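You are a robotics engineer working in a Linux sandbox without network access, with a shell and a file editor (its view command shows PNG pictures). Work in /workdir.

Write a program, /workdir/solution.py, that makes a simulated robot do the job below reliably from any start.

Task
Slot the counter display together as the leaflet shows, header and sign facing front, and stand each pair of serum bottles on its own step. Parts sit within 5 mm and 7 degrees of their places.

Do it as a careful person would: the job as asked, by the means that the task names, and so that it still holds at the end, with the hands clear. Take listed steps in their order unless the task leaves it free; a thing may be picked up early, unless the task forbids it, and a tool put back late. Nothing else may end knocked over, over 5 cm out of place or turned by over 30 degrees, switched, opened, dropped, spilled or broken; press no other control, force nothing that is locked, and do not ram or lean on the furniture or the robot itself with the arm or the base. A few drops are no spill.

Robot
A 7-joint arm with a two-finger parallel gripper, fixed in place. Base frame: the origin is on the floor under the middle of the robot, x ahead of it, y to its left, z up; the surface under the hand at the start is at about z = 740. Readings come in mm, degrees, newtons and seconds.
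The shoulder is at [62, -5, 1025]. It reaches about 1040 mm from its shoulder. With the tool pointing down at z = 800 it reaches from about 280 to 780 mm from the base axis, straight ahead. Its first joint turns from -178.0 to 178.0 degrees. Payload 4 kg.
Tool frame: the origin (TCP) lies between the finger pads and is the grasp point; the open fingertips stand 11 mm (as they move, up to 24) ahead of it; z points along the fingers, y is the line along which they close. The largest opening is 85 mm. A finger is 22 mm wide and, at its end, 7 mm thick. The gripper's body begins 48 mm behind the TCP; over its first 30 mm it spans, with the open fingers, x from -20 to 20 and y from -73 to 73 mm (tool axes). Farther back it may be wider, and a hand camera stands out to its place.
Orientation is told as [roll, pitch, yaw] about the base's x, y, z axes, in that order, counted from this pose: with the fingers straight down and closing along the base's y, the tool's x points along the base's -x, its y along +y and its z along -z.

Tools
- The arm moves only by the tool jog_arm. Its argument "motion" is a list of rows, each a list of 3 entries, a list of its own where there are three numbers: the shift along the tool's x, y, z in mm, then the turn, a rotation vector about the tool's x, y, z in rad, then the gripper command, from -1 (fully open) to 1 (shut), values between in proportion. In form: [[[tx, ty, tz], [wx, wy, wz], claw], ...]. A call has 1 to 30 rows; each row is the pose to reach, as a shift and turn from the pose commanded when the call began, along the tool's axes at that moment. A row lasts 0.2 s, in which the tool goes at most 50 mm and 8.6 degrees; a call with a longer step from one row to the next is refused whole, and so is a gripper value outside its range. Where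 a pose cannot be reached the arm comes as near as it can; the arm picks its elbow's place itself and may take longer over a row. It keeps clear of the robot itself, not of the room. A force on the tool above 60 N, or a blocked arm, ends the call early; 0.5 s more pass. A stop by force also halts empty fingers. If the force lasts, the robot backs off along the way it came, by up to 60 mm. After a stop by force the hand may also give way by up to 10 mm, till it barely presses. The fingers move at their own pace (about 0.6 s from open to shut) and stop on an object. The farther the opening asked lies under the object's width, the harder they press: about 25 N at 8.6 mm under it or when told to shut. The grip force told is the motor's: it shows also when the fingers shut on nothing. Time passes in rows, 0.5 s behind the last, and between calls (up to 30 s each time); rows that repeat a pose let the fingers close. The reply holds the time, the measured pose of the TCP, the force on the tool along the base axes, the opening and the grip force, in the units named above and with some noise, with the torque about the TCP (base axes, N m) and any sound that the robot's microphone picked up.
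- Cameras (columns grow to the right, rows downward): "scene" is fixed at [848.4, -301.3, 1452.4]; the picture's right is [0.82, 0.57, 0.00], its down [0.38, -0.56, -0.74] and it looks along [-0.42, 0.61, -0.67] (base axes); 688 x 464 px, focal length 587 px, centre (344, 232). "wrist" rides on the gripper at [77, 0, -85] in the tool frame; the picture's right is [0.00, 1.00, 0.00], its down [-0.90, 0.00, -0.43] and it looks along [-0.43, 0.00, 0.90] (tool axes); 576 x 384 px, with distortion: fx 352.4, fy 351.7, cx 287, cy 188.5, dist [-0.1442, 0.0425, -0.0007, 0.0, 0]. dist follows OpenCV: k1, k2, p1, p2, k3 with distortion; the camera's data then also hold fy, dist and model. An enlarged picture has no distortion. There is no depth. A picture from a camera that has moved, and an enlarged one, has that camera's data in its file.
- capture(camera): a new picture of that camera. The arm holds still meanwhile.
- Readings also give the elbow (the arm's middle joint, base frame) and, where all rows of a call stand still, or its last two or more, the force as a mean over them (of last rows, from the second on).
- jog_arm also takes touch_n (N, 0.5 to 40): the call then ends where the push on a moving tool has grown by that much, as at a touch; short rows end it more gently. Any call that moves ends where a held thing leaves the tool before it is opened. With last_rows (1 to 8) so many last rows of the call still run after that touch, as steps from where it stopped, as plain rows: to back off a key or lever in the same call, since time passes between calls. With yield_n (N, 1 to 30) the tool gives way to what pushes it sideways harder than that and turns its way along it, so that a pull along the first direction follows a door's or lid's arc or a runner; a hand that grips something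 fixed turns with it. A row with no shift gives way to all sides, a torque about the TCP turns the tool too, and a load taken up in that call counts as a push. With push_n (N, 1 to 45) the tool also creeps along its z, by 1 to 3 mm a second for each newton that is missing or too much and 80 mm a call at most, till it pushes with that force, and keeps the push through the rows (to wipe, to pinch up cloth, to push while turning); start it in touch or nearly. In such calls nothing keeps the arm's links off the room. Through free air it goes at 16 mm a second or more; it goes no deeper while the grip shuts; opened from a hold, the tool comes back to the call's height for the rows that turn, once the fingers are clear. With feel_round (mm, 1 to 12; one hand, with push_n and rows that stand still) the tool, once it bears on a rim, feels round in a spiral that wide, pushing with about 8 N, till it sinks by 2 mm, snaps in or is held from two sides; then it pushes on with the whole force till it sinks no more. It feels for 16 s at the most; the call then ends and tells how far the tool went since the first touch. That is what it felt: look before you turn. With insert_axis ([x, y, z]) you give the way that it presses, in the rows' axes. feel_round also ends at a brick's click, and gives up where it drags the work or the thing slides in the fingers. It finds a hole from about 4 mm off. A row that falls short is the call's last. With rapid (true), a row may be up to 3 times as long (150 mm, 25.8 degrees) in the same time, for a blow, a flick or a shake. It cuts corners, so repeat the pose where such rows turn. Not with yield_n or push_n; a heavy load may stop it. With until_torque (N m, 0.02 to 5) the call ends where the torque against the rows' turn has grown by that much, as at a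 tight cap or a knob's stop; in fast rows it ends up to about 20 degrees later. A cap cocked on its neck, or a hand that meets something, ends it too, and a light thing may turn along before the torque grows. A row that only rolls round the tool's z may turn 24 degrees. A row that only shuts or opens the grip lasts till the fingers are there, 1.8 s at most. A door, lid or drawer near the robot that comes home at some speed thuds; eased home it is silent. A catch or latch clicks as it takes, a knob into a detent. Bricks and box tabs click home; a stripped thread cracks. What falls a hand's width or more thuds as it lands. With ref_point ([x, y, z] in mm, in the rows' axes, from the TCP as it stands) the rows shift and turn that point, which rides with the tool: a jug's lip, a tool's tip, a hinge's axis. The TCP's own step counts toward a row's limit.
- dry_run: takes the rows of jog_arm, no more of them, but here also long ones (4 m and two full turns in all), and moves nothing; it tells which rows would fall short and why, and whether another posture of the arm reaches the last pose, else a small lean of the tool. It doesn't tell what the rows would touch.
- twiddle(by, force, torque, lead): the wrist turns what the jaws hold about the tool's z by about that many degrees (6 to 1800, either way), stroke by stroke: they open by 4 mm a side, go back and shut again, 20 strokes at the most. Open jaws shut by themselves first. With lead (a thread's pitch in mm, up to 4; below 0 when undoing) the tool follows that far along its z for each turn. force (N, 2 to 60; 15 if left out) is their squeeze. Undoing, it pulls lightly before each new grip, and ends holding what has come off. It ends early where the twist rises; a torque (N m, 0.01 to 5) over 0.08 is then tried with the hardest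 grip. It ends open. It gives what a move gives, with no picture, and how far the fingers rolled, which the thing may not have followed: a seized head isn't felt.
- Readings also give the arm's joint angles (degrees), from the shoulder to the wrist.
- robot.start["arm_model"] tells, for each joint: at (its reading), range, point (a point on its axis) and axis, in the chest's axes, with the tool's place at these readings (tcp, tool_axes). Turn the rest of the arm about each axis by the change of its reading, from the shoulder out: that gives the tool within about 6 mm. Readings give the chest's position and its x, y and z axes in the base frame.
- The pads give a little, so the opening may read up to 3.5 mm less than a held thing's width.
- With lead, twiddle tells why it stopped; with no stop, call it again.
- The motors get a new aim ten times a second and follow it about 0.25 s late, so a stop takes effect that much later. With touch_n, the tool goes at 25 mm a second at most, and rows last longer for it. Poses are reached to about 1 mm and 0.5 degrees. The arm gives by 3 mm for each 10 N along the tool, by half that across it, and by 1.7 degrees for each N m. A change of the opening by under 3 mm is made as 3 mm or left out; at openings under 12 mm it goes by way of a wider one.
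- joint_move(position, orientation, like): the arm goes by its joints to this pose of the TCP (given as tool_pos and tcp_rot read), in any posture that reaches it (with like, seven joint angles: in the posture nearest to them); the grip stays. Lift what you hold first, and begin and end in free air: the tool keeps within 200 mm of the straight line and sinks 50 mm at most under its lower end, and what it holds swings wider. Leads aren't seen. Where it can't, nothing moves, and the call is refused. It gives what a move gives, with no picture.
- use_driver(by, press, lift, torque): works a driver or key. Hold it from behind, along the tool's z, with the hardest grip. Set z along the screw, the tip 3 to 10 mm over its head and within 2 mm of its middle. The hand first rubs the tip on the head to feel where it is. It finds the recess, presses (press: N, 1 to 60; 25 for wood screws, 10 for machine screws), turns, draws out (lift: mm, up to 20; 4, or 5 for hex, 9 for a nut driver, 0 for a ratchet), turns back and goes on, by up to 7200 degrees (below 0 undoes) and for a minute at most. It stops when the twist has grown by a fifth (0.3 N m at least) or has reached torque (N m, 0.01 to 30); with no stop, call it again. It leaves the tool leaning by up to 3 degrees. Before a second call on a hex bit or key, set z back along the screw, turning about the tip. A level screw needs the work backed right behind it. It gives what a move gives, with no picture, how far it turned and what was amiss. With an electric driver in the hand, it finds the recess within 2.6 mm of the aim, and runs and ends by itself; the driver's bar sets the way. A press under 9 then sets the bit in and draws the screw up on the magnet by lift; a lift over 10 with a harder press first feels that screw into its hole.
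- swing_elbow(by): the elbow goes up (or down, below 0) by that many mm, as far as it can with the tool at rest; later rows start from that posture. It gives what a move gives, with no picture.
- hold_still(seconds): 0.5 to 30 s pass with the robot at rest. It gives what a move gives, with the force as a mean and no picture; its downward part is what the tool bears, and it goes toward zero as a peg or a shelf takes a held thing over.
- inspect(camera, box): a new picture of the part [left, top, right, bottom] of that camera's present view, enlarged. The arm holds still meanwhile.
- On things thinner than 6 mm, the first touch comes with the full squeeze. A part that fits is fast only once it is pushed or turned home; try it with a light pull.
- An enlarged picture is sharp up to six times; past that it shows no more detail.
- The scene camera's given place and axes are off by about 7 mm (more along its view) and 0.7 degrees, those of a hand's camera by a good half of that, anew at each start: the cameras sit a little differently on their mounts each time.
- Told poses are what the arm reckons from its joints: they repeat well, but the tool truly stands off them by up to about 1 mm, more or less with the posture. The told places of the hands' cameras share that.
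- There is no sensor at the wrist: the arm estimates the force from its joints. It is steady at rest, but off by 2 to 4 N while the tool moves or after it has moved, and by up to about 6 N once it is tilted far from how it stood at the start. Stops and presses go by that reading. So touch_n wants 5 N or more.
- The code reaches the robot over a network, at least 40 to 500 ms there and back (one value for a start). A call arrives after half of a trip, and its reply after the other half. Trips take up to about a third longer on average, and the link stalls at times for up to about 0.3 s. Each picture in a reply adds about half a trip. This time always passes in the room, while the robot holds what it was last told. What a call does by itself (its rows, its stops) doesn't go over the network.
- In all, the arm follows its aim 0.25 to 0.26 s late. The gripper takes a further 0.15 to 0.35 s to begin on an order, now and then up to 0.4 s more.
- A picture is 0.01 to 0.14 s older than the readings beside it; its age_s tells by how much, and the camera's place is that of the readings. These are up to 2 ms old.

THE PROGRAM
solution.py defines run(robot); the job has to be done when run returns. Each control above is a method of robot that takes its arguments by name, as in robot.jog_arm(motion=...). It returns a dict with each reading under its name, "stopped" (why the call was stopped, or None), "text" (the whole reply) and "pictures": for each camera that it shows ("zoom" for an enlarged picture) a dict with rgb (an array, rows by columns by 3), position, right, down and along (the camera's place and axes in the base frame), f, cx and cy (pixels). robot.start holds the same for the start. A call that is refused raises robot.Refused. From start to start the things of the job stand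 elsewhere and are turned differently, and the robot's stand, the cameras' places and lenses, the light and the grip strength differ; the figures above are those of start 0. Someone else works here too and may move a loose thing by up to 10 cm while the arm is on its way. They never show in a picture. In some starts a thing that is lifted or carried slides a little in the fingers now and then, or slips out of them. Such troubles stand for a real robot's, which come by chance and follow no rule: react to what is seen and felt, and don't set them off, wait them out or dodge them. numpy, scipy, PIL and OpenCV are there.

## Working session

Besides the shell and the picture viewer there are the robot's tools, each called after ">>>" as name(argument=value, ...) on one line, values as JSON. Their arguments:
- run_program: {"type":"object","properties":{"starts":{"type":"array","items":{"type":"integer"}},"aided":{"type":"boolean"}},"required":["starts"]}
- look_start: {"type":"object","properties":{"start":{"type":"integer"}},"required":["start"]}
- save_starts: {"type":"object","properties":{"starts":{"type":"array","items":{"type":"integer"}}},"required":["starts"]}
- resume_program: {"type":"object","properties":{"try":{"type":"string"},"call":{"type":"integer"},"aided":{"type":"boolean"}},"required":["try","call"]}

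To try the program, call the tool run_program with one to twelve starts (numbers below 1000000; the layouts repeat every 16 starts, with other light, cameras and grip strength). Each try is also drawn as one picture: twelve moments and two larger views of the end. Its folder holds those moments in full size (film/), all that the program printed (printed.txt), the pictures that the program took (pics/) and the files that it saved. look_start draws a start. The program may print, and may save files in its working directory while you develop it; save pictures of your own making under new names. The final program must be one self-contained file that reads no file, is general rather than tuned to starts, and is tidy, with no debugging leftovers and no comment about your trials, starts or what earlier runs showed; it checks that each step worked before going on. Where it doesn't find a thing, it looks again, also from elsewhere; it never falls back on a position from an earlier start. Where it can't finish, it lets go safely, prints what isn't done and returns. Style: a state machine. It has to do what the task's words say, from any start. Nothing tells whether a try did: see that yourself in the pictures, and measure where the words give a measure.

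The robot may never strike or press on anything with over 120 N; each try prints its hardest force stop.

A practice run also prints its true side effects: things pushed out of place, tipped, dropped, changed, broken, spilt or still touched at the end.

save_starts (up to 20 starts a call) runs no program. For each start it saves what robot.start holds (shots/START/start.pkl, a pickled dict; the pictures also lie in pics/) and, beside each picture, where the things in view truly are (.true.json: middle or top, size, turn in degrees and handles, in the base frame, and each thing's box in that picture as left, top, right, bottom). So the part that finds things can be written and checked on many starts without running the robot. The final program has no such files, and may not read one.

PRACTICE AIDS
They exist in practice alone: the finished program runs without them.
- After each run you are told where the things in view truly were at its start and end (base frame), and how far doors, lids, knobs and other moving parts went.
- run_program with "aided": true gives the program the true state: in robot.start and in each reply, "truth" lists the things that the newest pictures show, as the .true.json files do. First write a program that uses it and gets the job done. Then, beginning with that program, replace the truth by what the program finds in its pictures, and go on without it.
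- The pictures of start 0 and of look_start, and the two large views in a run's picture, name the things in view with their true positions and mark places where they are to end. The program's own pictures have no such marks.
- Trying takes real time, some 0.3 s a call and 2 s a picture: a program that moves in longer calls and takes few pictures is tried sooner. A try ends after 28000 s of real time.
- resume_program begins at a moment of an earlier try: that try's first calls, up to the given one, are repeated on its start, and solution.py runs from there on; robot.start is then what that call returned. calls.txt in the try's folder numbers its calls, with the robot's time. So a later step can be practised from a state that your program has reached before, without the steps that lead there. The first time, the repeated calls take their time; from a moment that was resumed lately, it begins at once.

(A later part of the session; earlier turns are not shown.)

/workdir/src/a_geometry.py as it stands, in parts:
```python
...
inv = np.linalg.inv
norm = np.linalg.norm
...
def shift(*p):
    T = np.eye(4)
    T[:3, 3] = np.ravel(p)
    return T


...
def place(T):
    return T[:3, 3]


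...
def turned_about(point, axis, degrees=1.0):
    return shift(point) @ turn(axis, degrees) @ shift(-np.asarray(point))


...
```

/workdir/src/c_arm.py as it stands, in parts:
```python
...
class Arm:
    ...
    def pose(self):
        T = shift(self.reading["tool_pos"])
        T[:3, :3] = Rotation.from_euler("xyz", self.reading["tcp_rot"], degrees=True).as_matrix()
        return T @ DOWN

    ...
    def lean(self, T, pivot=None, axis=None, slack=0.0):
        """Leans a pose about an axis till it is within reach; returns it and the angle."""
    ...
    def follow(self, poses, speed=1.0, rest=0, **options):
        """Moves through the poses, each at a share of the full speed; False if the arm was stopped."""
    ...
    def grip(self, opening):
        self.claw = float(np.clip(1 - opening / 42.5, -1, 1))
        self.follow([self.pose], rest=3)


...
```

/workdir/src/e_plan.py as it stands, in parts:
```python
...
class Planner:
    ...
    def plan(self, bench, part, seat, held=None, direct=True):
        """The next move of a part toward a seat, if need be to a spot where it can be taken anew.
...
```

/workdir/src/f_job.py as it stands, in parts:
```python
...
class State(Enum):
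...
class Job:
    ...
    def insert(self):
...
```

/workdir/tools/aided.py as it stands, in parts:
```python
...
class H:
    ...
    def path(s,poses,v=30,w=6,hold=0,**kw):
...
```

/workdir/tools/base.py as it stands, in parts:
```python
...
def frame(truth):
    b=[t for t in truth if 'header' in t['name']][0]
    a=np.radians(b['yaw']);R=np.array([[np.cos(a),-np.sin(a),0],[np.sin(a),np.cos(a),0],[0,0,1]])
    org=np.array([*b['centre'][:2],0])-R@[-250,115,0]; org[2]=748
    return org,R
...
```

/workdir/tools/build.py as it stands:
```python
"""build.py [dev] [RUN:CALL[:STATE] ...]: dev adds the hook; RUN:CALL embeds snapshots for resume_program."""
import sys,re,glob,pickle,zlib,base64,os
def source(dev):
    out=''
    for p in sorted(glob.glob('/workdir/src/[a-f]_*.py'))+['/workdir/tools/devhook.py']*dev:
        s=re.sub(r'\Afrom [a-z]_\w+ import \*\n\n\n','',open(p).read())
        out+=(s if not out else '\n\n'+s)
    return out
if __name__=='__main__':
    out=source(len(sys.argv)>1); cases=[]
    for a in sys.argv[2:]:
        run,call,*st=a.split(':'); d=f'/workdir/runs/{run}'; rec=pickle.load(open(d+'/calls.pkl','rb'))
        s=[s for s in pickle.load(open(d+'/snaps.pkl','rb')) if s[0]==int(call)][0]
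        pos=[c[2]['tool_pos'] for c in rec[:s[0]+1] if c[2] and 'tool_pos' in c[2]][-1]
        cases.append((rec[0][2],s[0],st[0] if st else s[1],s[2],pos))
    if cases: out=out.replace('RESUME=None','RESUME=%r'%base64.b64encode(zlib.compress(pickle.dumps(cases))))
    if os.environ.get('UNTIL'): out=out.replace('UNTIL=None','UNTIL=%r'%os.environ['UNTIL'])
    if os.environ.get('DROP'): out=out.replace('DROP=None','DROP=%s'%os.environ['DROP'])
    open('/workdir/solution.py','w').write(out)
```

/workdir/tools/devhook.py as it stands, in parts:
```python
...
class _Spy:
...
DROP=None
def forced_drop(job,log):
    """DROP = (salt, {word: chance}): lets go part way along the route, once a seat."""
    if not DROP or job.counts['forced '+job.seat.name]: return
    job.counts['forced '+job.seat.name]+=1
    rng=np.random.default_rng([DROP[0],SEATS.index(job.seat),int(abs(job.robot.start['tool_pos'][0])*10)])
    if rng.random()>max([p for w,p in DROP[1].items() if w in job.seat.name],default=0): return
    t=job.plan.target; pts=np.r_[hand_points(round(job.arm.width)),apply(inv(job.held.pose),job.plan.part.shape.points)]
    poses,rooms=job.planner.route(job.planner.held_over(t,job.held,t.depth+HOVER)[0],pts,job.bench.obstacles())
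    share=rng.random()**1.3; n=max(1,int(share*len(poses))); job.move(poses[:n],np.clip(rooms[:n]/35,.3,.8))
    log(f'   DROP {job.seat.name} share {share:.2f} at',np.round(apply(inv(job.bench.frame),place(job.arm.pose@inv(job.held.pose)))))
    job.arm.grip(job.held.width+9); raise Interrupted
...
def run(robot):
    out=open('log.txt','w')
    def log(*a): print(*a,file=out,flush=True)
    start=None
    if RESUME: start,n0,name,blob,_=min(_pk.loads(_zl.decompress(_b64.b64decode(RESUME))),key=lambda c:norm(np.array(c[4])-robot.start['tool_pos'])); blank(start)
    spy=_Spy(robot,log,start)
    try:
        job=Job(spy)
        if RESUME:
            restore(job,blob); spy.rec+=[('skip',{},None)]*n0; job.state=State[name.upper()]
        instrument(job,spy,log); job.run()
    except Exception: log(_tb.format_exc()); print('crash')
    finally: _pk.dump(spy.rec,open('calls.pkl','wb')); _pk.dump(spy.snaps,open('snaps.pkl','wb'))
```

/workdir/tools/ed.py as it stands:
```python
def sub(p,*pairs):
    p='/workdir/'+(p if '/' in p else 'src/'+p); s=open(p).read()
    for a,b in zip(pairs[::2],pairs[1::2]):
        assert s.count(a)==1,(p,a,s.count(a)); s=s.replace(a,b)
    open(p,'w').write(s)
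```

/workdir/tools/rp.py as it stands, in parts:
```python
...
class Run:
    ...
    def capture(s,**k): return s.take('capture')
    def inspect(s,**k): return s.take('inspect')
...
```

>>> run_program(starts=[2012], aided=true)

```text
start 2012: the program ran to its end; ended at 528 s after 379 calls; force stops 0; side effects: none; picture: runs/059_start2012/film.png
truly, at the start (base frame, mm): display side middle [419.0, 433.0, 824.0], turned -45.0 degrees; display side middle [376.0, 475.0, 824.0], turned -45.0 degrees; display step middle [818.0, 252.0, 763.0], turned -45.0 degrees; serum bottle middle [549.0, 211.0, 782.0], turned 156.0 degrees; serum bottle middle [419.0, 337.0, 782.0], turned -121.0 degrees; display step middle [762.0, 196.0, 763.0], turned -45.0 degrees; serum bottle middle [640.0, 124.0, 782.0], turned -106.0 degrees; serum bottle middle [494.0, 245.0, 782.0], turned -45.0 degrees; display step middle [705.0, 139.0, 763.0], turned -45.0 degrees; serum bottle middle [453.0, 286.0, 782.0], turned -70.0 degrees; serum bottle middle [576.0, 163.0, 782.0], turned 5.0 degrees; display header middle [468.0, 610.0, 800.0], turned -45.0 degrees; display sign middle [313.0, 546.0, 769.0], turned -45.0 degrees; display work board middle [564.0, 351.0, 750.0], turned -45.0 degrees; display plinth middle [593.0, 380.0, 761.0], turned -45.0 degrees
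truly, at the end (base frame, mm): display side middle [651.0, 342.0, 830.0], turned -45.0 degrees; display side middle [553.0, 442.0, 830.0], turned -45.0 degrees; display step middle [634.0, 423.0, 867.0], turned -45.0 degrees; serum bottle middle [581.0, 326.0, 850.0], turned 165.0 degrees; serum bottle middle [536.0, 372.0, 850.0], turned -117.0 degrees; display step middle [596.0, 387.0, 837.0], turned -45.0 degrees; serum bottle middle [618.0, 364.0, 880.0], turned -88.0 degrees; serum bottle middle [573.0, 409.0, 880.0], turned -33.0 degrees; display step middle [558.0, 349.0, 807.0], turned -45.0 degrees; serum bottle middle [612.0, 446.0, 910.0], turned -65.0 degrees; serum bottle middle [657.0, 401.0, 910.0], turned 15.0 degrees; display header middle [659.0, 448.0, 912.0], turned -45.0 degrees; display sign middle [525.0, 316.0, 781.0], turned -45.0 degrees; display work board middle [564.0, 351.0, 750.0], turned -45.0 degrees; display plinth middle [595.0, 385.0, 761.0], turned -45.0 degrees
The display stands complete.
```

```bash
cd /workdir && sed -n 1,50p runs/059_start2012/log.txt | cut -c1-200
```

```text
0 26s survey>choose missing []  err(0.2 -0.9 0.5) tilt 0/0 cpu18
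20 26s choose>approach right side cost 0.3 to 'right side' lean 0.0 0.0 tilt 4 4 w6
20 51s approach>grasp  fit 1356/0.94 err(0.5 -1.2 1.0) tilt 0/0
24 60s grasp>lift w 6.1 look 181/0.95/0.86
34 65s aim>insert slip(-1.9 1.1 -0.1 -0.3 -0.6 -0.2) fit 1035/0.89 err(1.2 -2.1 2.7) tilt 1/0 | base fit 1577/0.99 err(0.0 -1.1 0.3) tilt 0/0
36 72s insert>release stops [] left 0.9 F(-0.5 0.0 3.2) probes 7
43 76s verify>choose misfit(-0.3 0.4 1.1) 0.1 fit 1060/0.96 err(0.8 -1.0 1.4) tilt 0/0
45 76s choose>approach left side cost 0.1 to 'left side' lean 0.0 0.0 tilt 0 0 w6
45 82s approach>grasp  fit 1377/0.93 err(1.1 -0.3 1.1) tilt 0/0
49 92s grasp>lift w 6.1 look 238/0.87/0.87
59 96s aim>insert slip(-1.5 1.6 0.7 -0.3 -0.8 -0.2) fit 1142/0.89 err(2.6 -1.6 0.5) tilt 1/0 | base fit 1553/0.97 err(0.5 -1.5 -0.5) tilt 0/0
61 103s insert>release stops [] left 0.9 F(2.5 2.6 6.5) probes 7
68 108s verify>choose misfit(0.1 -0.3 1.1) 0.5 fit 1133/0.95 err(1.1 0.1 1.3) tilt 0/0
70 108s choose>approach front step cost 1.4 to 'front step' lean 0.0 0.0 tilt 0 0 w44
70 115s approach>grasp  fit 1028/1.00 err(0.9 0.2 0.9) tilt 0/0
74 124s grasp>lift w 44.0 look 361/1.00/1.00
   ! 84 stopped in row 9: the held thing left the tool; the commanded pose is  ['heard: thud'] F [-1.6, 1.5, -0.2] w 27.5
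83 128s carry>EXC 
84 131s recover>search 
86 144s search>choose missing [] step(202.0 -82.8 14.3)t2 err(0.6 -0.8 -0.5) tilt 0/0 cpu18
95 144s choose>approach front step cost 2.0 to 'front step' lean 0.0 0.0 tilt 2 0 w44
95 170s approach>grasp  fit 1043/1.00 err(1.1 -1.1 0.4) tilt 0/0
99 180s grasp>lift w 44.0 look 379/1.00/1.00
109 184s aim>insert slip(0.0 0.5 0.3 -0.3 -0.1 -0.2) fit 863/0.98 err(0.4 -0.5 0.1) tilt 0/1 | base fit 1334/0.97 err(0.4 -0.1 0.0) tilt 0/0
111 192s insert>release stops [] left 0.3 F(-0.1 -1.2 5.2) probes 7
118 197s verify>choose misfit(0.0 1.1 1.3) 0.2 fit 1033/0.99 err(0.9 -0.7 0.4) tilt 0/0
120 197s choose>approach middle step cost 1.6 to 'middle step' lean 0.75 0.0 tilt 0 0 w44
120 203s approach>grasp  fit 1076/1.00 err(1.2 -0.6 0.4) tilt 0/0
124 212s grasp>lift w 44.0 look 359/1.00/1.00
134 217s aim>insert slip(-0.2 0.6 6.2 0.1 -0.1 -0.1) fit 863/0.96 err(0.8 -0.2 0.6) tilt 0/0 | base fit 1624/0.96 err(1.3 0.1 0.2) tilt 0/0
136 225s insert>release stops [] left 0.4 F(-1.2 -1.6 3.9) probes 7
143 230s verify>choose misfit(-0.3 1.3 1.4) 0.1 fit 1034/0.99 err(1.2 -0.3 0.7) tilt 0/0
145 230s choose>approach top step cost 5.4 to 'top step' lean 7.25 1.75 tilt 10 10 w44
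145 235s approach>grasp  fit 1105/0.99 err(0.6 -1.0 1.0) tilt 0/0
149 244s grasp>lift w 45.6 look 402/1.00/1.00
159 249s aim>insert slip(0.2 -1.3 1.4 -5.7 -0.2 -0.7) fit 917/0.89 err(0.4 0.4 1.3) tilt 3/3 | base fit 1648/0.96 err(0.8 0.5 0.3) tilt 0/0
161 260s insert>release stops [] left 0.1 F(-2.7 1.4 4.4) probes 7
168 265s verify>choose misfit(0.7 1.1 1.4) 0.3 fit 1072/0.95 err(1.1 0.2 0.7) tilt 0/0
170 265s choose>approach header cost 6.1 to 'header' lean 1.25 11.75 tilt 9 10 w6
170 278s approach>grasp  fit 2141/0.74 err(-0.6 -0.1 -0.3) tilt 0/0
175 287s grasp>lift w 6.1 look 178/0.98/0.98
185 293s aim>insert slip(-0.4 -0.8 -1.5 -0.2 0.1 -0.1) fit 1661/0.92 err(1.2 -0.3 0.4) tilt 13/13 | base fit 2573/0.94 err(1.5 -0.7 0.2) tilt 0/0
187 301s insert>release stops [13.4] left 13.4 F(-0.5 1.4 -0.8) probes 7
194 306s verify>choose misfit(0.6 1.3 1.2) 0.1 fit 2710/0.94 err(2.0 -0.8 1.0) tilt 0/0
196 306s choose>approach left purple bottle cost 0.3 to 'left purple bottle' lean 0.0 0.0 tilt 5 5 w26
196 313s approach>grasp  fit 596/0.72 err(1.1 -1.6 -0.8) tilt 0/0
200 322s grasp>lift w 25.9 look 290/0.96/0.94
210 326s aim>insert slip(1.0 1.3 -0.3 0.5 0.8 0.1) fit 485/0.95 err(0.8 0.2 -0.9) tilt 1/1 | base fit 2750/0.94 err(1.2 0.3 0.2) tilt 0/0
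212 332s insert>release stops [] left -1.5 F(0.6 -0.6 3.2) probes 7
219 337s verify>choose misfit(0.6 0.3 0.4) 0.7 fit 534/0.74 err(1.1 -1.3 -0.5) tilt 1/0
```

```bash
cd /workdir && sed -n 150,162p runs/058_start2012/calls.txt | tr '\n' ';'; cat > solution.py <<'EOF'
def run(robot):
    print(robot.start["text"][:700])
    print([t for t in robot.start.get("truth", []) if "step" in t["name"]])
    r = robot.capture(camera="wrist")
    r = robot.inspect(camera="scene", box=[300, 120, 688, 400])
    print([(t["centre"], t["tilt"]) for t in r.get("truth", []) if "step" in t["name"]])
EOF
```

```text
150 246.2 s inspect;151 247.3 s jog_arm;152 249.4 s jog_arm;153 250.2 s jog_arm;154 251.2 s jog_arm;155 252.0 s jog_arm;156 252.2 s capture;157 253.1 s jog_arm;158 254.9 s jog_arm;159 255.9 s jog_arm;160 258.0 s jog_arm;161 259.2 s jog_arm;162 261.2 s jog_arm;
```

>>> resume_program(try="058_start2012", call=159, aided=true)

```text
start 2012: the program ran to its end; ended at 256 s after 2 calls; force stops 0; side effects: cd step0 is still touched; picture: runs/060_start2012/film.png
truly, at the start (base frame, mm): display side middle [419.0, 433.0, 824.0], turned -45.0 degrees; display side middle [376.0, 475.0, 824.0], turned -45.0 degrees; display step middle [818.0, 252.0, 763.0], turned -45.0 degrees; serum bottle middle [549.0, 211.0, 782.0], turned 156.0 degrees; serum bottle middle [419.0, 337.0, 782.0], turned -121.0 degrees; display step middle [762.0, 196.0, 763.0], turned -45.0 degrees; serum bottle middle [640.0, 124.0, 782.0], turned -106.0 degrees; serum bottle middle [494.0, 245.0, 782.0], turned -45.0 degrees; display step middle [705.0, 139.0, 763.0], turned -45.0 degrees; serum bottle middle [453.0, 286.0, 782.0], turned -70.0 degrees; serum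 bottle middle [576.0, 163.0, 782.0], turned 5.0 degrees; display header middle [468.0, 610.0, 800.0], turned -45.0 degrees; display sign middle [313.0, 546.0, 769.0], turned -45.0 degrees; display work board middle [564.0, 351.0, 750.0], turned -45.0 degrees; display plinth middle [593.0, 380.0, 761.0], turned -45.0 degrees
truly, at the end (base frame, mm): display side middle [649.0, 340.0, 830.0], turned -45.0 degrees; display side middle [550.0, 439.0, 830.0], turned -45.0 degrees; display step middle [816.0, 249.0, 771.0], turned -45.0 degrees; serum bottle middle [549.0, 211.0, 782.0], turned 156.0 degrees; serum bottle middle [419.0, 337.0, 782.0], turned -121.0 degrees; display step middle [594.0, 384.0, 837.0], turned -45.0 degrees; serum bottle middle [640.0, 124.0, 782.0], turned -106.0 degrees; serum bottle middle [494.0, 245.0, 782.0], turned -45.0 degrees; display step middle [556.0, 346.0, 807.0], turned -45.0 degrees; serum bottle middle [453.0, 286.0, 782.0], turned -70.0 degrees; serum bottle middle [576.0, 163.0, 782.0], turned 5.0 degrees; display header middle [468.0, 610.0, 800.0], turned -45.0 degrees; display sign middle [313.0, 546.0, 769.0], turned -45.0 degrees; display plinth middle [593.0, 382.0, 761.0], turned -45.0 degrees; display work board middle [564.0, 351.0, 750.0], turned -45.0 degrees; display leaflet middle [712.0, 625.0, 873.0], turned -51.0 degrees
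clock: 255.9
tool_pos: [795.6, 267.8, 786.8]
tcp_rot: [-7.5, 10.1, 133.9]
ft_force: [-1.5, 1.3, -0.8]
wrist_torque: [0.01, -0.17, -0.07]
width: 46.1
grasp_force: 24.1
joint angles: [25.6, 77.7, 23.6, 17.4, -17.0, 75.2, -65.1]
elbow: [434.0, 171.9, 1112.2]
joints allow a turn about the tool's z of: [110.0, -240.0]
chest position: [0.0, -0.1, 1024.8]
chest axes: [[1.0, 0.0, 0.0], [0.0, 1.0, 0.0], [0.0, 0.0, 1.0]]
[{'name': 'display step', 'centre': [816.0, 249.0, 771.0], 'size': [184.0, 44.0, 30.0], 'yaw': -45.0, 'tilt': 1, 'foot_top_z': [755.0, 787.0]}, {'name': 'display step', 'centre': [594.0, 384.0, 837.0], 'size': [184.0, 44.0, 30.0], 'yaw': -45.0, 'tilt': 0, 'foot_top_z': [822.0, 852.0]}, {'name': 'display step', 'centre': [556.0, 346.0, 807.0], 'size': [184.0, 44.0, 30.0], 'yaw': -45.0, 'tilt': 0, 'foot_top_z': [792.0, 822.0]}]
[([816.0, 249.0, 771.0], 1), ([594.0, 384.0, 837.0], 0), ([556.0, 346.0, 807.0], 0)]
```

>>> resume_program(try="058_start2012", call=160, aided=true)

```text
start 2012: the program ran to its end; ended at 260 s after 2 calls; force stops 0; side effects: cd step0 is still touched; picture: runs/061_start2012/film.png
truly, at the start (base frame, mm): display side middle [419.0, 433.0, 824.0], turned -45.0 degrees; display side middle [376.0, 475.0, 824.0], turned -45.0 degrees; display step middle [818.0, 252.0, 763.0], turned -45.0 degrees; serum bottle middle [549.0, 211.0, 782.0], turned 156.0 degrees; serum bottle middle [419.0, 337.0, 782.0], turned -121.0 degrees; display step middle [762.0, 196.0, 763.0], turned -45.0 degrees; serum bottle middle [640.0, 124.0, 782.0], turned -106.0 degrees; serum bottle middle [494.0, 245.0, 782.0], turned -45.0 degrees; display step middle [705.0, 139.0, 763.0], turned -45.0 degrees; serum bottle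 middle [453.0, 286.0, 782.0], turned -70.0 degrees; serum bottle middle [576.0, 163.0, 782.0], turned 5.0 degrees; display header middle [468.0, 610.0, 800.0], turned -45.0 degrees; display sign middle [313.0, 546.0, 769.0], turned -45.0 degrees; display work board middle [564.0, 351.0, 750.0], turned -45.0 degrees; display plinth middle [593.0, 380.0, 761.0], turned -45.0 degrees
truly, at the end (base frame, mm): display side middle [649.0, 340.0, 830.0], turned -45.0 degrees; display side middle [550.0, 439.0, 830.0], turned -45.0 degrees; display step middle [628.0, 419.0, 939.0], turned -46.0 degrees; serum bottle middle [549.0, 211.0, 782.0], turned 156.0 degrees; serum bottle middle [419.0, 337.0, 782.0], turned -121.0 degrees; display step middle [594.0, 384.0, 837.0], turned -45.0 degrees; serum bottle middle [640.0, 124.0, 782.0], turned -106.0 degrees; serum bottle middle [494.0, 245.0, 782.0], turned -45.0 degrees; display step middle [556.0, 346.0, 807.0], turned -45.0 degrees; serum bottle middle [453.0, 286.0, 782.0], turned -70.0 degrees; serum bottle middle [576.0, 163.0, 782.0], turned 5.0 degrees; display header middle [468.0, 610.0, 800.0], turned -45.0 degrees; display sign middle [313.0, 546.0, 769.0], turned -45.0 degrees; display plinth middle [593.0, 382.0, 761.0], turned -45.0 degrees; display work board middle [564.0, 351.0, 750.0], turned -45.0 degrees; display leaflet middle [712.0, 625.0, 873.0], turned -51.0 degrees
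clock: 260.0
tool_pos: [609.1, 438.9, 955.8]
tcp_rot: [-2.1, 10.2, 134.3]
ft_force: [-2.4, 3.0, 0.8]
wrist_torque: [-0.48, -0.2, 0.02]
width: 46.1
grasp_force: 24.1
joint angles: [46.8, 63.8, 27.5, 17.9, -14.9, 96.8, -82.6]
elbow: [324.0, 271.9, 1208.2]
joints allow a turn about the tool's z of: [90.0, -260.0]
chest position: [0.0, -0.1, 1024.8]
chest axes: [[1.0, 0.0001, 0.0], [-0.0001, 1.0, 0.0], [0.0, 0.0, 1.0]]
[{'name': 'display step', 'centre': [628.0, 419.0, 940.0], 'size': [184.0, 44.0, 30.0], 'yaw': -46.0, 'tilt': 4, 'foot_top_z': [923.0, 957.0]}, {'name': 'display step', 'centre': [594.0, 384.0, 837.0], 'size': [184.0, 44.0, 30.0], 'yaw': -45.0, 'tilt': 0, 'foot_top_z': [822.0, 852.0]}, {'name': 'display step', 'centre': [556.0, 346.0, 807.0], 'size': [184.0, 44.0, 30.0], 'yaw': -45.0, 'tilt': 0, 'foot_top_z': [792.0, 822.0]}]
[([628.0, 419.0, 939.0], 4), ([594.0, 384.0, 837.0], 0), ([556.0, 346.0, 807.0], 0)]
```

```bash
cd /workdir && python - <<'EOF'
import sys; sys.path.insert(0,'tools')
from ed import sub
sub('tools/devhook.py',"job.state=State[name.upper()]\n","job.state=State[name.upper()]\n            if norm(np.array(job.arm.reading['tool_pos'])-robot.start['tool_pos'])>3: job.arm.reading=robot.start\n")
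EOF
grep -n "robot.start\['tool_pos'\])>3" tools/devhook.py | wc -l; UNTIL=header python tools/build.py dev 059_start2012:145:search
```

```text
1
```

>>> resume_program(try="058_start2012", call=171, aided=true)

```text
start 2012: the program ran to its end; ended at 288 s after 9 calls; force stops 0; side effects: none; picture: runs/062_start2012/film.png
truly, at the start (base frame, mm): display side middle [419.0, 433.0, 824.0], turned -45.0 degrees; display side middle [376.0, 475.0, 824.0], turned -45.0 degrees; display step middle [818.0, 252.0, 763.0], turned -45.0 degrees; serum bottle middle [549.0, 211.0, 782.0], turned 156.0 degrees; serum bottle middle [419.0, 337.0, 782.0], turned -121.0 degrees; display step middle [762.0, 196.0, 763.0], turned -45.0 degrees; serum bottle middle [640.0, 124.0, 782.0], turned -106.0 degrees; serum bottle middle [494.0, 245.0, 782.0], turned -45.0 degrees; display step middle [705.0, 139.0, 763.0], turned -45.0 degrees; serum bottle middle [453.0, 286.0, 782.0], turned -70.0 degrees; serum bottle middle [576.0, 163.0, 782.0], turned 5.0 degrees; display header middle [468.0, 610.0, 800.0], turned -45.0 degrees; display sign middle [313.0, 546.0, 769.0], turned -45.0 degrees; display work board middle [564.0, 351.0, 750.0], turned -45.0 degrees; display plinth middle [593.0, 380.0, 761.0], turned -45.0 degrees
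truly, at the end (base frame, mm): display side middle [649.0, 339.0, 830.0], turned -45.0 degrees; display side middle [550.0, 439.0, 830.0], turned -45.0 degrees; display step middle [631.0, 421.0, 867.0], turned -45.0 degrees; serum bottle middle [549.0, 211.0, 782.0], turned 156.0 degrees; serum bottle middle [419.0, 337.0, 782.0], turned -121.0 degrees; display step middle [594.0, 383.0, 837.0], turned -45.0 degrees; serum bottle middle [640.0, 124.0, 782.0], turned -106.0 degrees; serum bottle middle [494.0, 245.0, 782.0], turned -45.0 degrees; display step middle [556.0, 346.0, 807.0], turned -45.0 degrees; serum bottle middle [453.0, 286.0, 782.0], turned -70.0 degrees; serum bottle middle [576.0, 163.0, 782.0], turned 5.0 degrees; display header middle [468.0, 610.0, 800.0], turned -45.0 degrees; display sign middle [313.0, 546.0, 769.0], turned -45.0 degrees; display plinth middle [593.0, 382.0, 761.0], turned -45.0 degrees; display work board middle [564.0, 351.0, 750.0], turned -45.0 degrees
Not done: header, left purple bottle, right purple bottle, left yellow bottle, right yellow bottle, left pink bottle, right pink bottle, sign
```

```bash
cd /workdir && cut -c1-220 runs/062_start2012/log.txt
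```

```text
145 288s search>choose missing []  err(1.1 -0.8 -0.4) tilt 0/0 cpu19
154 288s choose>approach header cost 5.9 to 'header' lean 1.0 11.25 tilt 10 10 w6
```

```bash
cd /workdir && python - <<'EOF'
import sys; sys.path.insert(0,'tools')
from ed import sub
sub('tools/devhook.py',"    t=job.plan.target; pts=",
"""    if len(DROP)>2:
        rng=np.random.default_rng([DROP[0],int(job.eyes.first['scene'].image.sum())%100000])
        d=np.array([rng.uniform(*r) for r in DROP[2]]); c=place(job.arm.pose@inv(job.held.pose))
        T=shift(job.bench.frame[:3,:3]@d[:3])@turned_about(c,Z,d[3])@job.arm.pose
        job.arm.follow([job.arm.lean(shift(0,0,d[2])@job.arm.pose)[0],job.arm.lean(T)[0]],.3)
        log(f'   DROP {job.seat.name} by',np.round(d)); job.arm.grip(job.held.width+20); raise Interrupted
    t=job.plan.target; pts=""")
EOF
UNTIL=header DROP='(1,{"top step":1},[(-20,30),(15,50),(14,25),(-15,15)])' python tools/build.py dev; grep -n "^DROP\|^UNTIL" solution.py
```

```text
2403:DROP=(1,{"top step":1},[(-20,30),(15,50),(14,25),(-15,15)])
2425:UNTIL='header'
```

>>> run_program(starts=[12,28,44,10,26,4,8,1], aided=true)

```text
start 12: the program ran to its end; ended at 301 s after 176 calls; force stops 0; side effects: none; picture: runs/063_start12/film.png
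truly, at the start (base frame, mm): display side middle [419.0, 433.0, 824.0], turned -45.0 degrees; display side middle [376.0, 475.0, 824.0], turned -45.0 degrees; display step middle [818.0, 252.0, 763.0], turned -45.0 degrees; serum bottle middle [549.0, 211.0, 782.0], turned 156.0 degrees; serum bottle middle [419.0, 337.0, 782.0], turned -121.0 degrees; display step middle [762.0, 196.0, 763.0], turned -45.0 degrees; serum bottle middle [640.0, 124.0, 782.0], turned -106.0 degrees; serum bottle middle [494.0, 245.0, 782.0], turned -45.0 degrees; display step middle [705.0, 139.0, 763.0], turned -45.0 degrees; serum bottle middle [453.0, 286.0, 782.0], turned -70.0 degrees; serum bottle middle [576.0, 163.0, 782.0], turned 5.0 degrees; display header middle [468.0, 610.0, 800.0], turned -45.0 degrees; display sign middle [313.0, 546.0, 769.0], turned -45.0 degrees
truly, at the end (base frame, mm): display side middle [649.0, 339.0, 830.0], turned -45.0 degrees; display side middle [551.0, 439.0, 830.0], turned -45.0 degrees; display step middle [631.0, 421.0, 867.0], turned -45.0 degrees; serum bottle middle [549.0, 211.0, 782.0], turned 156.0 degrees; serum bottle middle [419.0, 337.0, 782.0], turned -121.0 degrees; display step middle [594.0, 383.0, 837.0], turned -45.0 degrees; serum bottle middle [640.0, 124.0, 782.0], turned -106.0 degrees; serum bottle middle [494.0, 245.0, 782.0], turned -45.0 degrees; display step middle [556.0, 346.0, 807.0], turned -45.0 degrees; serum bottle middle [453.0, 286.0, 782.0], turned -70.0 degrees; serum bottle middle [576.0, 163.0, 782.0], turned 5.0 degrees; display header middle [468.0, 610.0, 800.0], turned -45.0 degrees; display sign middle [313.0, 546.0, 769.0], turned -45.0 degrees; display plinth middle [593.0, 382.0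, 761.0], turned -45.0 degrees; display work board middle [564.0, 351.0, 750.0], turned -45.0 degrees; display leaflet middle [712.0, 625.0, 873.0], turned -51.0 degrees
Not done: header, left purple bottle, right purple bottle, left yellow bottle, right yellow bottle, left pink bottle, right pink bottle, sign

start 28: the program ran to its end; ended at 513 s after 226 calls; force stops 0; side effects: none; picture: runs/063_start28/film.png
truly, at the start (base frame, mm): display side middle [419.0, 433.0, 824.0], turned -45.0 degrees; display side middle [376.0, 475.0, 824.0], turned -45.0 degrees; display step middle [818.0, 252.0, 763.0], turned -45.0 degrees; serum bottle middle [549.0, 211.0, 782.0], turned 156.0 degrees; serum bottle middle [419.0, 337.0, 782.0], turned -121.0 degrees; display step middle [762.0, 196.0, 763.0], turned -45.0 degrees; serum bottle middle [640.0, 124.0, 782.0], turned -106.0 degrees; serum bottle middle [494.0, 245.0, 782.0], turned -45.0 degrees; display step middle [705.0, 139.0, 763.0], turned -45.0 degrees; serum bottle middle [453.0, 286.0, 782.0], turned -70.0 degrees; serum bottle middle [576.0, 163.0, 782.0], turned 5.0 degrees; display header middle [468.0, 610.0, 800.0], turned -45.0 degrees; display sign middle [313.0, 546.0, 769.0], turned -45.0 degrees; display work board middle [564.0, 351.0, 750.0], turned -45.0 degrees; display plinth middle [593.0, 380.0, 761.0], turned -45.0 degrees
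truly, at the end (base frame, mm): display side middle [651.0, 338.0, 830.0], turned -45.0 degrees; display side middle [552.0, 437.0, 830.0], turned -45.0 degrees; display step middle [632.0, 419.0, 867.0], turned -45.0 degrees; serum bottle middle [549.0, 211.0, 782.0], turned 156.0 degrees; serum bottle middle [419.0, 337.0, 782.0], turned -121.0 degrees; display step middle [596.0, 382.0, 837.0], turned -45.0 degrees; serum bottle middle [640.0, 124.0, 782.0], turned -106.0 degrees; serum bottle middle [494.0, 245.0, 782.0], turned -45.0 degrees; display step middle [558.0, 344.0, 807.0], turned -45.0 degrees; serum bottle middle [453.0, 286.0, 782.0], turned -70.0 degrees; serum bottle middle [576.0, 163.0, 782.0], turned 5.0 degrees; display header middle [468.0, 610.0, 800.0], turned -45.0 degrees; display sign middle [313.0, 546.0, 769.0], turned -45.0 degrees; display plinth middle [594.0, 381.0, 761.0], turned -45.0 degrees; display work board middle [564.0, 351.0, 750.0], turned -45.0 degrees; display leaflet middle [712.0, 625.0, 873.0], turned -51.0 degrees
Not done: header, left purple bottle, right purple bottle, left yellow bottle, right yellow bottle, left pink bottle, right pink bottle, sign

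start 44: the program ran to its end; ended at 285 s after 176 calls; force stops 0; side effects: none; picture: runs/063_start44/film.png
truly, at the start (base frame, mm): display side middle [419.0, 433.0, 824.0], turned -45.0 degrees; display side middle [376.0, 475.0, 824.0], turned -45.0 degrees; display step middle [818.0, 252.0, 763.0], turned -45.0 degrees; serum bottle middle [549.0, 211.0, 782.0], turned 156.0 degrees; serum bottle middle [419.0, 337.0, 782.0], turned -121.0 degrees; display step middle [762.0, 196.0, 763.0], turned -45.0 degrees; serum bottle middle [640.0, 124.0, 782.0], turned -106.0 degrees; serum bottle middle [494.0, 245.0, 782.0], turned -45.0 degrees; display step middle [705.0, 139.0, 763.0], turned -45.0 degrees; serum bottle middle [453.0, 286.0, 782.0], turned -70.0 degrees; serum bottle middle [576.0, 163.0, 782.0], turned 5.0 degrees; display header middle [468.0, 610.0, 800.0], turned -45.0 degrees; display sign middle [313.0, 546.0, 769.0], turned -45.0 degrees
truly, at the end (base frame, mm): display side middle [651.0, 337.0, 830.0], turned -45.0 degrees; display side middle [551.0, 435.0, 830.0], turned -45.0 degrees; display step middle [633.0, 418.0, 867.0], turned -45.0 degrees; serum bottle middle [549.0, 211.0, 782.0], turned 156.0 degrees; serum bottle middle [419.0, 337.0, 782.0], turned -121.0 degrees; display step middle [595.0, 381.0, 837.0], turned -45.0 degrees; serum bottle middle [640.0, 124.0, 782.0], turned -106.0 degrees; serum bottle middle [494.0, 245.0, 782.0], turned -45.0 degrees; display step middle [558.0, 343.0, 807.0], turned -45.0 degrees; serum bottle middle [453.0, 286.0, 782.0], turned -70.0 degrees; serum bottle middle [576.0, 163.0, 782.0], turned 5.0 degrees; display header middle [468.0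, 610.0, 800.0], turned -45.0 degrees; display sign middle [313.0, 546.0, 769.0], turned -45.0 degrees; display plinth middle [594.0, 379.0, 761.0], turned -45.0 degrees; display work board middle [564.0, 351.0, 750.0], turned -45.0 degrees; display leaflet middle [712.0, 625.0, 873.0], turned -51.0 degrees
Not done: header, left purple bottle, right purple bottle, left yellow bottle, right yellow bottle, left pink bottle, right pink bottle, sign

start 10: the program ran to its end; ended at 288 s after 171 calls; force stops 0; side effects: none; picture: runs/063_start10/film.png
truly, at the start (base frame, mm): display side middle [454.0, 468.0, 824.0], turned -45.0 degrees; display side middle [412.0, 511.0, 824.0], turned -45.0 degrees; display step middle [853.0, 288.0, 763.0], turned -45.0 degrees; serum bottle middle [570.0, 239.0, 782.0], turned -20.0 degrees; serum bottle middle [436.0, 355.0, 782.0], turned 142.0 degrees; display step middle [797.0, 231.0, 763.0], turned -45.0 degrees; serum bottle middle [652.0, 157.0, 782.0], turned 30.0 degrees; serum bottle middle [529.0, 280.0, 782.0], turned -45.0 degrees; display step middle [740.0, 175.0, 763.0], turned -45.0 degrees; serum bottle middle [488.0, 321.0, 782.0], turned -70.0 degrees; serum bottle middle [611.0, 198.0, 782.0], turned 5.0 degrees; display header middle [503.0, 645.0, 800.0], turned -45.0 degrees; display sign middle [348.0, 581.0, 769.0], turned -45.0 degrees; display work board middle [599.0, 387.0, 750.0], turned -45.0 degrees; display plinth middle [628.0, 416.0, 761.0], turned -45.0 degrees
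truly, at the end (base frame, mm): display side middle [685.0, 375.0, 830.0], turned -45.0 degrees; display side middle [586.0, 475.0, 830.0], turned -45.0 degrees; display step middle [907.0, 309.0, 759.0], turned -49.0 degrees; serum bottle middle [570.0, 239.0, 782.0], turned -20.0 degrees; serum bottle middle [436.0, 355.0, 782.0], turned 142.0 degrees; display step middle [629.0, 419.0, 837.0], turned -45.0 degrees; serum bottle middle [652.0, 157.0, 782.0], turned 30.0 degrees; serum bottle middle [529.0, 280.0, 782.0], turned -45.0 degrees; display step middle [592.0, 382.0, 807.0], turned -45.0 degrees; serum bottle middle [488.0, 321.0, 782.0], turned -70.0 degrees; serum bottle middle [611.0, 198.0, 782.0], turned 5.0 degrees; display header middle [503.0, 645.0, 800.0], turned -45.0 degrees; display sign middle [348.0, 581.0, 769.0], turned -45.0 degrees; display work board middle [599.0, 387.0, 750.0], turned -45.0 degrees; display plinth middle [629.0, 417.0, 761.0], turned -45.0 degrees
Stopped: too many looks for a way to take the top step
Not done: top step, header, left purple bottle, right purple bottle, left yellow bottle, right yellow bottle, left pink bottle, right pink bottle, sign

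start 26: the program ran to its end; ended at 459 s after 222 calls; force stops 0; side effects: none; picture: runs/063_start26/film.png
truly, at the start (base frame, mm): display side middle [454.0, 468.0, 824.0], turned -45.0 degrees; display side middle [412.0, 511.0, 824.0], turned -45.0 degrees; display step middle [853.0, 288.0, 763.0], turned -45.0 degrees; serum bottle middle [570.0, 239.0, 782.0], turned -20.0 degrees; serum bottle middle [436.0, 355.0, 782.0], turned 142.0 degrees; display step middle [797.0, 231.0, 763.0], turned -45.0 degrees; serum bottle middle [652.0, 157.0, 782.0], turned 30.0 degrees; serum bottle middle [529.0, 280.0, 782.0], turned -45.0 degrees; display step middle [740.0, 175.0, 763.0], turned -45.0 degrees; serum bottle middle [488.0, 321.0, 782.0], turned -70.0 degrees; serum bottle middle [611.0, 198.0, 782.0], turned 5.0 degrees; display header middle [503.0, 645.0, 800.0], turned -45.0 degrees; display sign middle [348.0, 581.0, 769.0], turned -45.0 degrees
truly, at the end (base frame, mm): display side middle [682.0, 375.0, 830.0], turned -45.0 degrees; display side middle [584.0, 475.0, 830.0], turned -45.0 degrees; display step middle [664.0, 456.0, 867.0], turned -45.0 degrees; serum bottle middle [570.0, 239.0, 782.0], turned -20.0 degrees; serum bottle middle [436.0, 355.0, 782.0], turned 142.0 degrees; display step middle [627.0, 419.0, 837.0], turned -45.0 degrees; serum bottle middle [652.0, 157.0, 782.0], turned 30.0 degrees; serum bottle middle [529.0, 280.0, 782.0], turned -45.0 degrees; display step middle [589.0, 382.0, 807.0], turned -45.0 degrees; serum bottle middle [488.0, 321.0, 782.0], turned -70.0 degrees; serum bottle middle [611.0, 198.0, 782.0], turned 5.0 degrees; display header middle [503.0, 645.0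, 800.0], turned -45.0 degrees; display sign middle [348.0, 581.0, 769.0], turned -45.0 degrees; display plinth middle [627.0, 418.0, 761.0], turned -45.0 degrees; display work board middle [599.0, 387.0, 750.0], turned -45.0 degrees; display leaflet middle [890.0, 527.0, 873.0], turned -51.0 degrees
Not done: header, left purple bottle, right purple bottle, left yellow bottle, right yellow bottle, left pink bottle, right pink bottle, sign

start 4: the program ran to its end; ended at 396 s after 208 calls; force stops 0; side effects: none; picture: runs/063_start4/film.png
truly, at the start (base frame, mm): display side middle [383.0, 468.0, 824.0], turned -45.0 degrees; display side middle [341.0, 511.0, 824.0], turned -45.0 degrees; display step middle [783.0, 288.0, 763.0], turned -45.0 degrees; serum bottle middle [503.0, 256.0, 782.0], turned -175.0 degrees; serum bottle middle [376.0, 362.0, 782.0], turned -95.0 degrees; display step middle [726.0, 231.0, 763.0], turned -45.0 degrees; serum bottle middle [581.0, 157.0, 782.0], turned 30.0 degrees; serum bottle middle [458.0, 280.0, 782.0], turned -45.0 degrees; display step middle [670.0, 175.0, 763.0], turned -45.0 degrees; serum bottle middle [417.0, 321.0, 782.0], turned -70.0 degrees; serum bottle middle [540.0, 198.0, 782.0], turned 5.0 degrees; display header middle [433.0, 645.0, 800.0], turned -45.0 degrees; display sign middle [277.0, 581.0, 769.0], turned -45.0 degrees
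truly, at the end (base frame, mm): display side middle [614.0, 372.0, 830.0], turned -45.0 degrees; display side middle [515.0, 471.0, 830.0], turned -45.0 degrees; display step middle [843.0, 324.0, 759.0], turned -33.0 degrees; serum bottle middle [503.0, 256.0, 782.0], turned -175.0 degrees; serum bottle middle [376.0, 362.0, 782.0], turned -95.0 degrees; display step middle [557.0, 416.0, 837.0], turned -45.0 degrees; serum bottle middle [581.0, 157.0, 782.0], turned 30.0 degrees; serum bottle middle [458.0, 280.0, 782.0], turned -45.0 degrees; display step middle [520.0, 378.0, 807.0], turned -45.0 degrees; serum bottle middle [417.0, 321.0, 782.0], turned -70.0 degrees; serum bottle middle [540.0, 198.0, 782.0], turned 5.0 degrees; display header middle [433.0, 645.0, 800.0], turned -45.0 degrees; display sign middle [277.0, 581.0, 769.0], turned -45.0 degrees; display work board middle [528.0, 387.0, 750.0], turned -45.0 degrees; display plinth middle [557.0, 415.0, 761.0], turned -45.0 degrees
Stopped: too many looks for a way to take the top step
Not done: top step, header, left purple bottle, right purple bottle, left yellow bottle, right yellow bottle, left pink bottle, right pink bottle, sign

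start 8: the program ran to its end; ended at 352 s after 174 calls; force stops 0; side effects: none; picture: runs/063_start8/film.png
truly, at the start (base frame, mm): display side middle [383.0, 468.0, 824.0], turned -45.0 degrees; display side middle [341.0, 511.0, 824.0], turned -45.0 degrees; display step middle [783.0, 288.0, 763.0], turned -45.0 degrees; serum bottle middle [499.0, 239.0, 782.0], turned -20.0 degrees; serum bottle middle [376.0, 362.0, 782.0], turned -95.0 degrees; display step middle [726.0, 231.0, 763.0], turned -45.0 degrees; serum bottle middle [581.0, 157.0, 782.0], turned 30.0 degrees; serum bottle middle [458.0, 280.0, 782.0], turned -45.0 degrees; display step middle [670.0, 175.0, 763.0], turned -45.0 degrees; serum bottle middle [417.0, 321.0, 782.0], turned -70.0 degrees; serum bottle middle [540.0, 198.0, 782.0], turned 5.0 degrees; display header middle [433.0, 645.0, 800.0], turned -45.0 degrees; display sign middle [277.0, 581.0, 769.0], turned -45.0 degrees
truly, at the end (base frame, mm): display side middle [614.0, 374.0, 830.0], turned -45.0 degrees; display side middle [515.0, 473.0, 830.0], turned -45.0 degrees; display step middle [596.0, 456.0, 867.0], turned -45.0 degrees; serum bottle middle [499.0, 239.0, 782.0], turned -20.0 degrees; serum bottle middle [376.0, 362.0, 782.0], turned -95.0 degrees; display step middle [559.0, 417.0, 837.0], turned -45.0 degrees; serum bottle middle [581.0, 157.0, 782.0], turned 30.0 degrees; serum bottle middle [458.0, 280.0, 782.0], turned -45.0 degrees; display step middle [521.0, 380.0, 807.0], turned -45.0 degrees; serum bottle middle [417.0, 321.0, 782.0], turned -70.0 degrees; serum bottle middle [540.0, 198.0, 782.0], turned 5.0 degrees; display header middle [433.0, 645.0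, 800.0], turned -45.0 degrees; display sign middle [277.0, 581.0, 769.0], turned -45.0 degrees; display plinth middle [557.0, 416.0, 761.0], turned -45.0 degrees; display work board middle [528.0, 387.0, 750.0], turned -45.0 degrees; display leaflet middle [734.0, 629.0, 873.0], turned -47.0 degrees
Not done: header, left purple bottle, right purple bottle, left yellow bottle, right yellow bottle, left pink bottle, right pink bottle, sign

start 1: the program ran to its end; ended at 503 s after 223 calls; force stops 0; side effects: none; picture: runs/063_start1/film.png
truly, at the start (base frame, mm): display side middle [383.0, 397.0, 824.0], turned -45.0 degrees; display side middle [341.0, 440.0, 824.0], turned -45.0 degrees; display step middle [783.0, 217.0, 763.0], turned -45.0 degrees; serum bottle middle [499.0, 185.0, 782.0], turned -29.0 degrees; serum bottle middle [367.0, 291.0, 782.0], turned 71.0 degrees; display step middle [726.0, 161.0, 763.0], turned -45.0 degrees; serum bottle middle [581.0, 86.0, 782.0], turned 30.0 degrees; serum bottle middle [458.0, 209.0, 782.0], turned -45.0 degrees; display step middle [670.0, 104.0, 763.0], turned -45.0 degrees; serum bottle middle [417.0, 250.0, 782.0], turned -70.0 degrees; serum bottle middle [540.0, 127.0, 782.0], turned 5.0 degrees; display header middle [433.0, 574.0, 800.0], turned -45.0 degrees; display sign middle [277.0, 511.0, 769.0], turned -45.0 degrees
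truly, at the end (base frame, mm): display side middle [613.0, 304.0, 830.0], turned -45.0 degrees; display side middle [514.0, 403.0, 830.0], turned -45.0 degrees; display step middle [825.0, 251.0, 759.0], turned -42.0 degrees; serum bottle middle [499.0, 184.0, 782.0], turned -29.0 degrees; serum bottle middle [367.0, 291.0, 782.0], turned 71.0 degrees; display step middle [557.0, 348.0, 837.0], turned -45.0 degrees; serum bottle middle [581.0, 86.0, 782.0], turned 30.0 degrees; serum bottle middle [458.0, 209.0, 782.0], turned -45.0 degrees; display step middle [520.0, 311.0, 807.0], turned -45.0 degrees; serum bottle middle [417.0, 250.0, 782.0], turned -70.0 degrees; serum bottle middle [540.0, 127.0, 782.0], turned 5.0 degrees; display header middle [433.0, 574.0, 800.0], turned -45.0 degrees; display sign middle [277.0, 510.0, 769.0], turned -45.0 degrees; display work board middle [528.0, 316.0, 750.0], turned -45.0 degrees; display plinth middle [557.0, 346.0, 761.0], turned -45.0 degrees
Stopped: too many looks for a way to take the top step
Not done: top step, header, left purple bottle, right purple bottle, left yellow bottle, right yellow bottle, left pink bottle, right pink bottle, sign
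```

```bash
cd /workdir && for d in runs/063_*; do echo "== $d"; sed -n '/DROP/,$p' $d/log.txt | grep -v "carry>EXC\|recover>search" | cut -c1-150 | sed 's/err([^)]*) tilt 0\/0//; s/| base.*//' | head -16; done
```

```text
== runs/063_start1
   DROP top step by [ 1. 41. 24.  9.]
137 276s search>choose missing [] step(252.6 119.5 11.0)t12  cpu24
146 276s choose>approach top step cost 11.1 to '' lean 20.5 0.0 tilt 12 0 w44 at(249.7 -10.7 15.0)t0
146 311s approach>grasp  fit 1076/0.98 err(1.7 -1.0 -0.6) tilt 12/12
150 328s grasp>EXC w 61.9 look 396/0.99/0.99
162 345s search>choose missing [] step(254.9 121.6 10.8)t12  cpu24
171 345s choose>search 
171 386s search>choose missing [] step(255.0 121.6 11.0)t12 
180 386s choose>search 
180 407s search>choose missing [] step(255.0 121.3 11.4)t12 
189 407s choose>approach top step cost 10.5 to '' lean 18.25 0.0 tilt 12 0 w44 at(250.0 -5.0 15.0)t0 cpu10
189 429s approach>grasp  fit 1008/0.98 err(1.8 -0.6 1.1) tilt 12/12
193 446s grasp>EXC w 60.8 look 323/1.00/1.00
205 465s search>choose missing [] step(255.8 123.0 11.2)t12  cpu20
214 465s choose>search 
214 500s search>choose missing [] step(255.8 122.9 11.3)t12 
== runs/063_start10
   DROP top step by [21. 41. 20. -5.]
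135 214s search>choose missing [] step(272.6 122.0 11.2)t12  cpu26
144 214s choose>search 
144 252s search>choose missing [] step(272.5 121.7 11.6)t12 
153 252s choose>search 
153 269s search>choose missing [] step(272.7 121.7 11.3)t12 
162 269s choose>search 
162 287s search>choose missing [] step(272.7 121.7 10.9)t12 
171 287s choose>EXC 
== runs/063_start12
   DROP top step by [-4. 28. 19. -5.]
137 221s search>choose missing [] step(246.6 99.8 15.0)t0  cpu23
146 221s choose>approach top step cost 8.0 to 'top step' lean 13.25 1.0 tilt 10 10 w44
146 251s approach>grasp  fit 1008/0.99 
150 261s grasp>lift w 45.9 look 431/0.95/0.95
160 266s aim>carry slip(0.3 0.8 7.6 -7.4 -0.0 -0.0) fit 898/0.92 err(0.9 -0.6 -2.7) tilt 5/6 
163 273s aim>insert slip(-0.5 -1.5 -2.8 0.4 0.2 0.1) fit 852/0.95  
165 286s insert>release stops [] left 0.8 F(-0.7 -1.8 5.7) probes 7
172 291s verify>choose misfit(-0.8 0.3 1.3) 0.1 fit 1054/0.98 
174 291s choose>approach header cost 5.6 to 'header' lean 0.5 11.25 tilt 10 10 w6
== runs/063_start26
   DROP top step by [-9. 38. 24. 14.]
186 387s search>choose missing [] step(201.4 3.0 14.7)t0  cpu24
195 387s choose>approach top step cost 7.3 to 'top step' lean 3.25 8.75 tilt 10 10 w44
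195 419s approach>grasp  fit 1102/1.00 
199 428s grasp>lift w 44.8 look 347/1.00/1.00
209 433s aim>insert slip(0.3 -1.3 0.1 -2.9 0.2 -0.6) fit 765/0.86 err(0.2 1.0 -0.4) tilt 6/6 
211 445s insert>release stops [] left 0.6 F(0.2 1.0 3.7) probes 7
218 449s verify>choose misfit(-0.3 -0.5 0.8) 0.2 fit 1020/0.96 
220 449s choose>approach header cost 10.7 to '' lean 8.0 0.0 tilt 15 15 w6 at(-160.1 -85.8 52.5)t0
== runs/063_start28
   DROP top step by [-5. 25. 16. -3.]
137 279s search>choose missing [] step(244.8 95.7 14.7)t0  cpu25
146 279s choose>approach top step cost 7.3 to 'top step' lean 12.0 0.75 tilt 10 10 w44
146 316s approach>grasp  fit 831/1.00 
150 329s grasp>lift w 46.4 look 381/0.90/0.89
   ! 160 stopped in row 6: the held thing left the tool; the commanded pose is  [] F [0.2, -0.4, 1.0] w 28.5
162 352s search>choose missing [] step(236.0 99.8 14.9)t0  cpu25
171 352s choose>approach top step cost 7.6 to 'top step' lean 15.25 1.5 tilt 0 0 w44
171 388s approach>grasp  fit 824/1.00 
175 402s grasp>lift w 47.6 look 425/0.99/0.98
   ! 185 stopped in row 4: the held thing left the tool; the commanded pose is  [] F [0.9, -0.9, 0.3] w 28.5
187 422s search>choose missing [] step(232.9 98.0 15.1)t0  cpu23
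196 422s choose>approach top step cost 6.8 to 'top step' lean 11.5 0.75 tilt 10 10 w44
196 456s approach>grasp  fit 822/1.00 
200 469s grasp>lift w 46.0 look 377/0.91/0.90
210 476s aim>carry slip(-1.7 -0.1 5.8 -8.5 0.0 -1.2) fit 890/0.91 err(-0.1 -1.6 0.0) tilt 7/7 
== runs/063_start4
   DROP top step by [15. 49. 21. 10.]
137 255s search>choose missing [] step(266.1 129.2 10.6)t12  cpu69
156 255s choose>approach top step cost 10.7 to '' lean 17.75 0.0 tilt 19 15 w44 at(250.0 -5.0 15.0)t0 cpu10
156 294s approach>grasp  fit 504/0.99 err(1.1 -0.5 -0.4) tilt 12/12
160 308s grasp>EXC w 60.1 look 330/1.00/1.00
172 324s search>choose missing [] step(266.7 136.5 11.0)t13  cpu26
181 324s choose>search 
181 362s search>choose missing [] step(266.7 136.9 11.0)t13 
190 362s choose>search 
190 379s search>choose missing [] step(266.4 136.9 10.9)t13 
199 379s choose>search 
199 396s search>choose missing [] step(266.8 136.6 10.8)t13 
208 396s choose>EXC 
== runs/063_start44
   DROP top step by [-15.  25.  22. -11.]
137 208s search>choose missing [] step(236.0 99.0 14.6)t0  cpu25
146 208s choose>approach top step cost 7.9 to 'top step' lean 15.0 1.75 tilt 0 0 w44
146 240s approach>grasp  fit 867/1.00 
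150 249s grasp>lift w 47.5 look 397/0.98/0.96
160 254s aim>carry slip(-0.9 -2.3 4.8 -13.1 -0.1 -0.3) fit 834/0.90 err(-0.9 -0.7 -1.5) tilt 10/10 
163 260s aim>insert slip(0.8 0.3 -1.1 0.1 0.1 0.1) fit 757/0.92  
165 272s insert>release stops [] left 1.8 F(-1.3 -1.3 6.6) probes 7
172 277s verify>choose misfit(-0.1 0.7 1.3) 0.3 fit 942/0.92 
174 277s choose>approach header cost 5.8 to 'header' lean 1.5 10.5 tilt 5 5 w6
== runs/063_start8
   DROP top step by [ 28.  23.  17. -12.]
135 258s search>choose missing [] step(280.5 99.0 15.0)t0  cpu25
144 258s choose>approach top step cost 7.5 to 'top step' lean 15.25 1.25 tilt 0 0 w44
144 293s approach>grasp  fit 942/1.00 
148 306s grasp>lift w 47.9 look 419/0.88/0.87
158 313s aim>carry slip(-0.8 -4.2 4.5 -14.3 -0.4 -0.5) fit 846/0.92 err(-0.0 1.5 -1.0) tilt 12/13 
161 322s aim>insert slip(1.2 0.5 -0.8 0.1 0.1 0.1) fit 775/0.92 err(0.6 1.2 -0.2) tilt 1/0 
163 338s insert>release stops [] left 1.5 F(0.4 -2.7 4.3) probes 7
170 343s verify>choose misfit(-0.7 0.6 1.0) 0.1 fit 1024/0.95 
172 343s choose>approach header cost 6.1 to 'header' lean 1.5 10.5 tilt 15 15 w6
```

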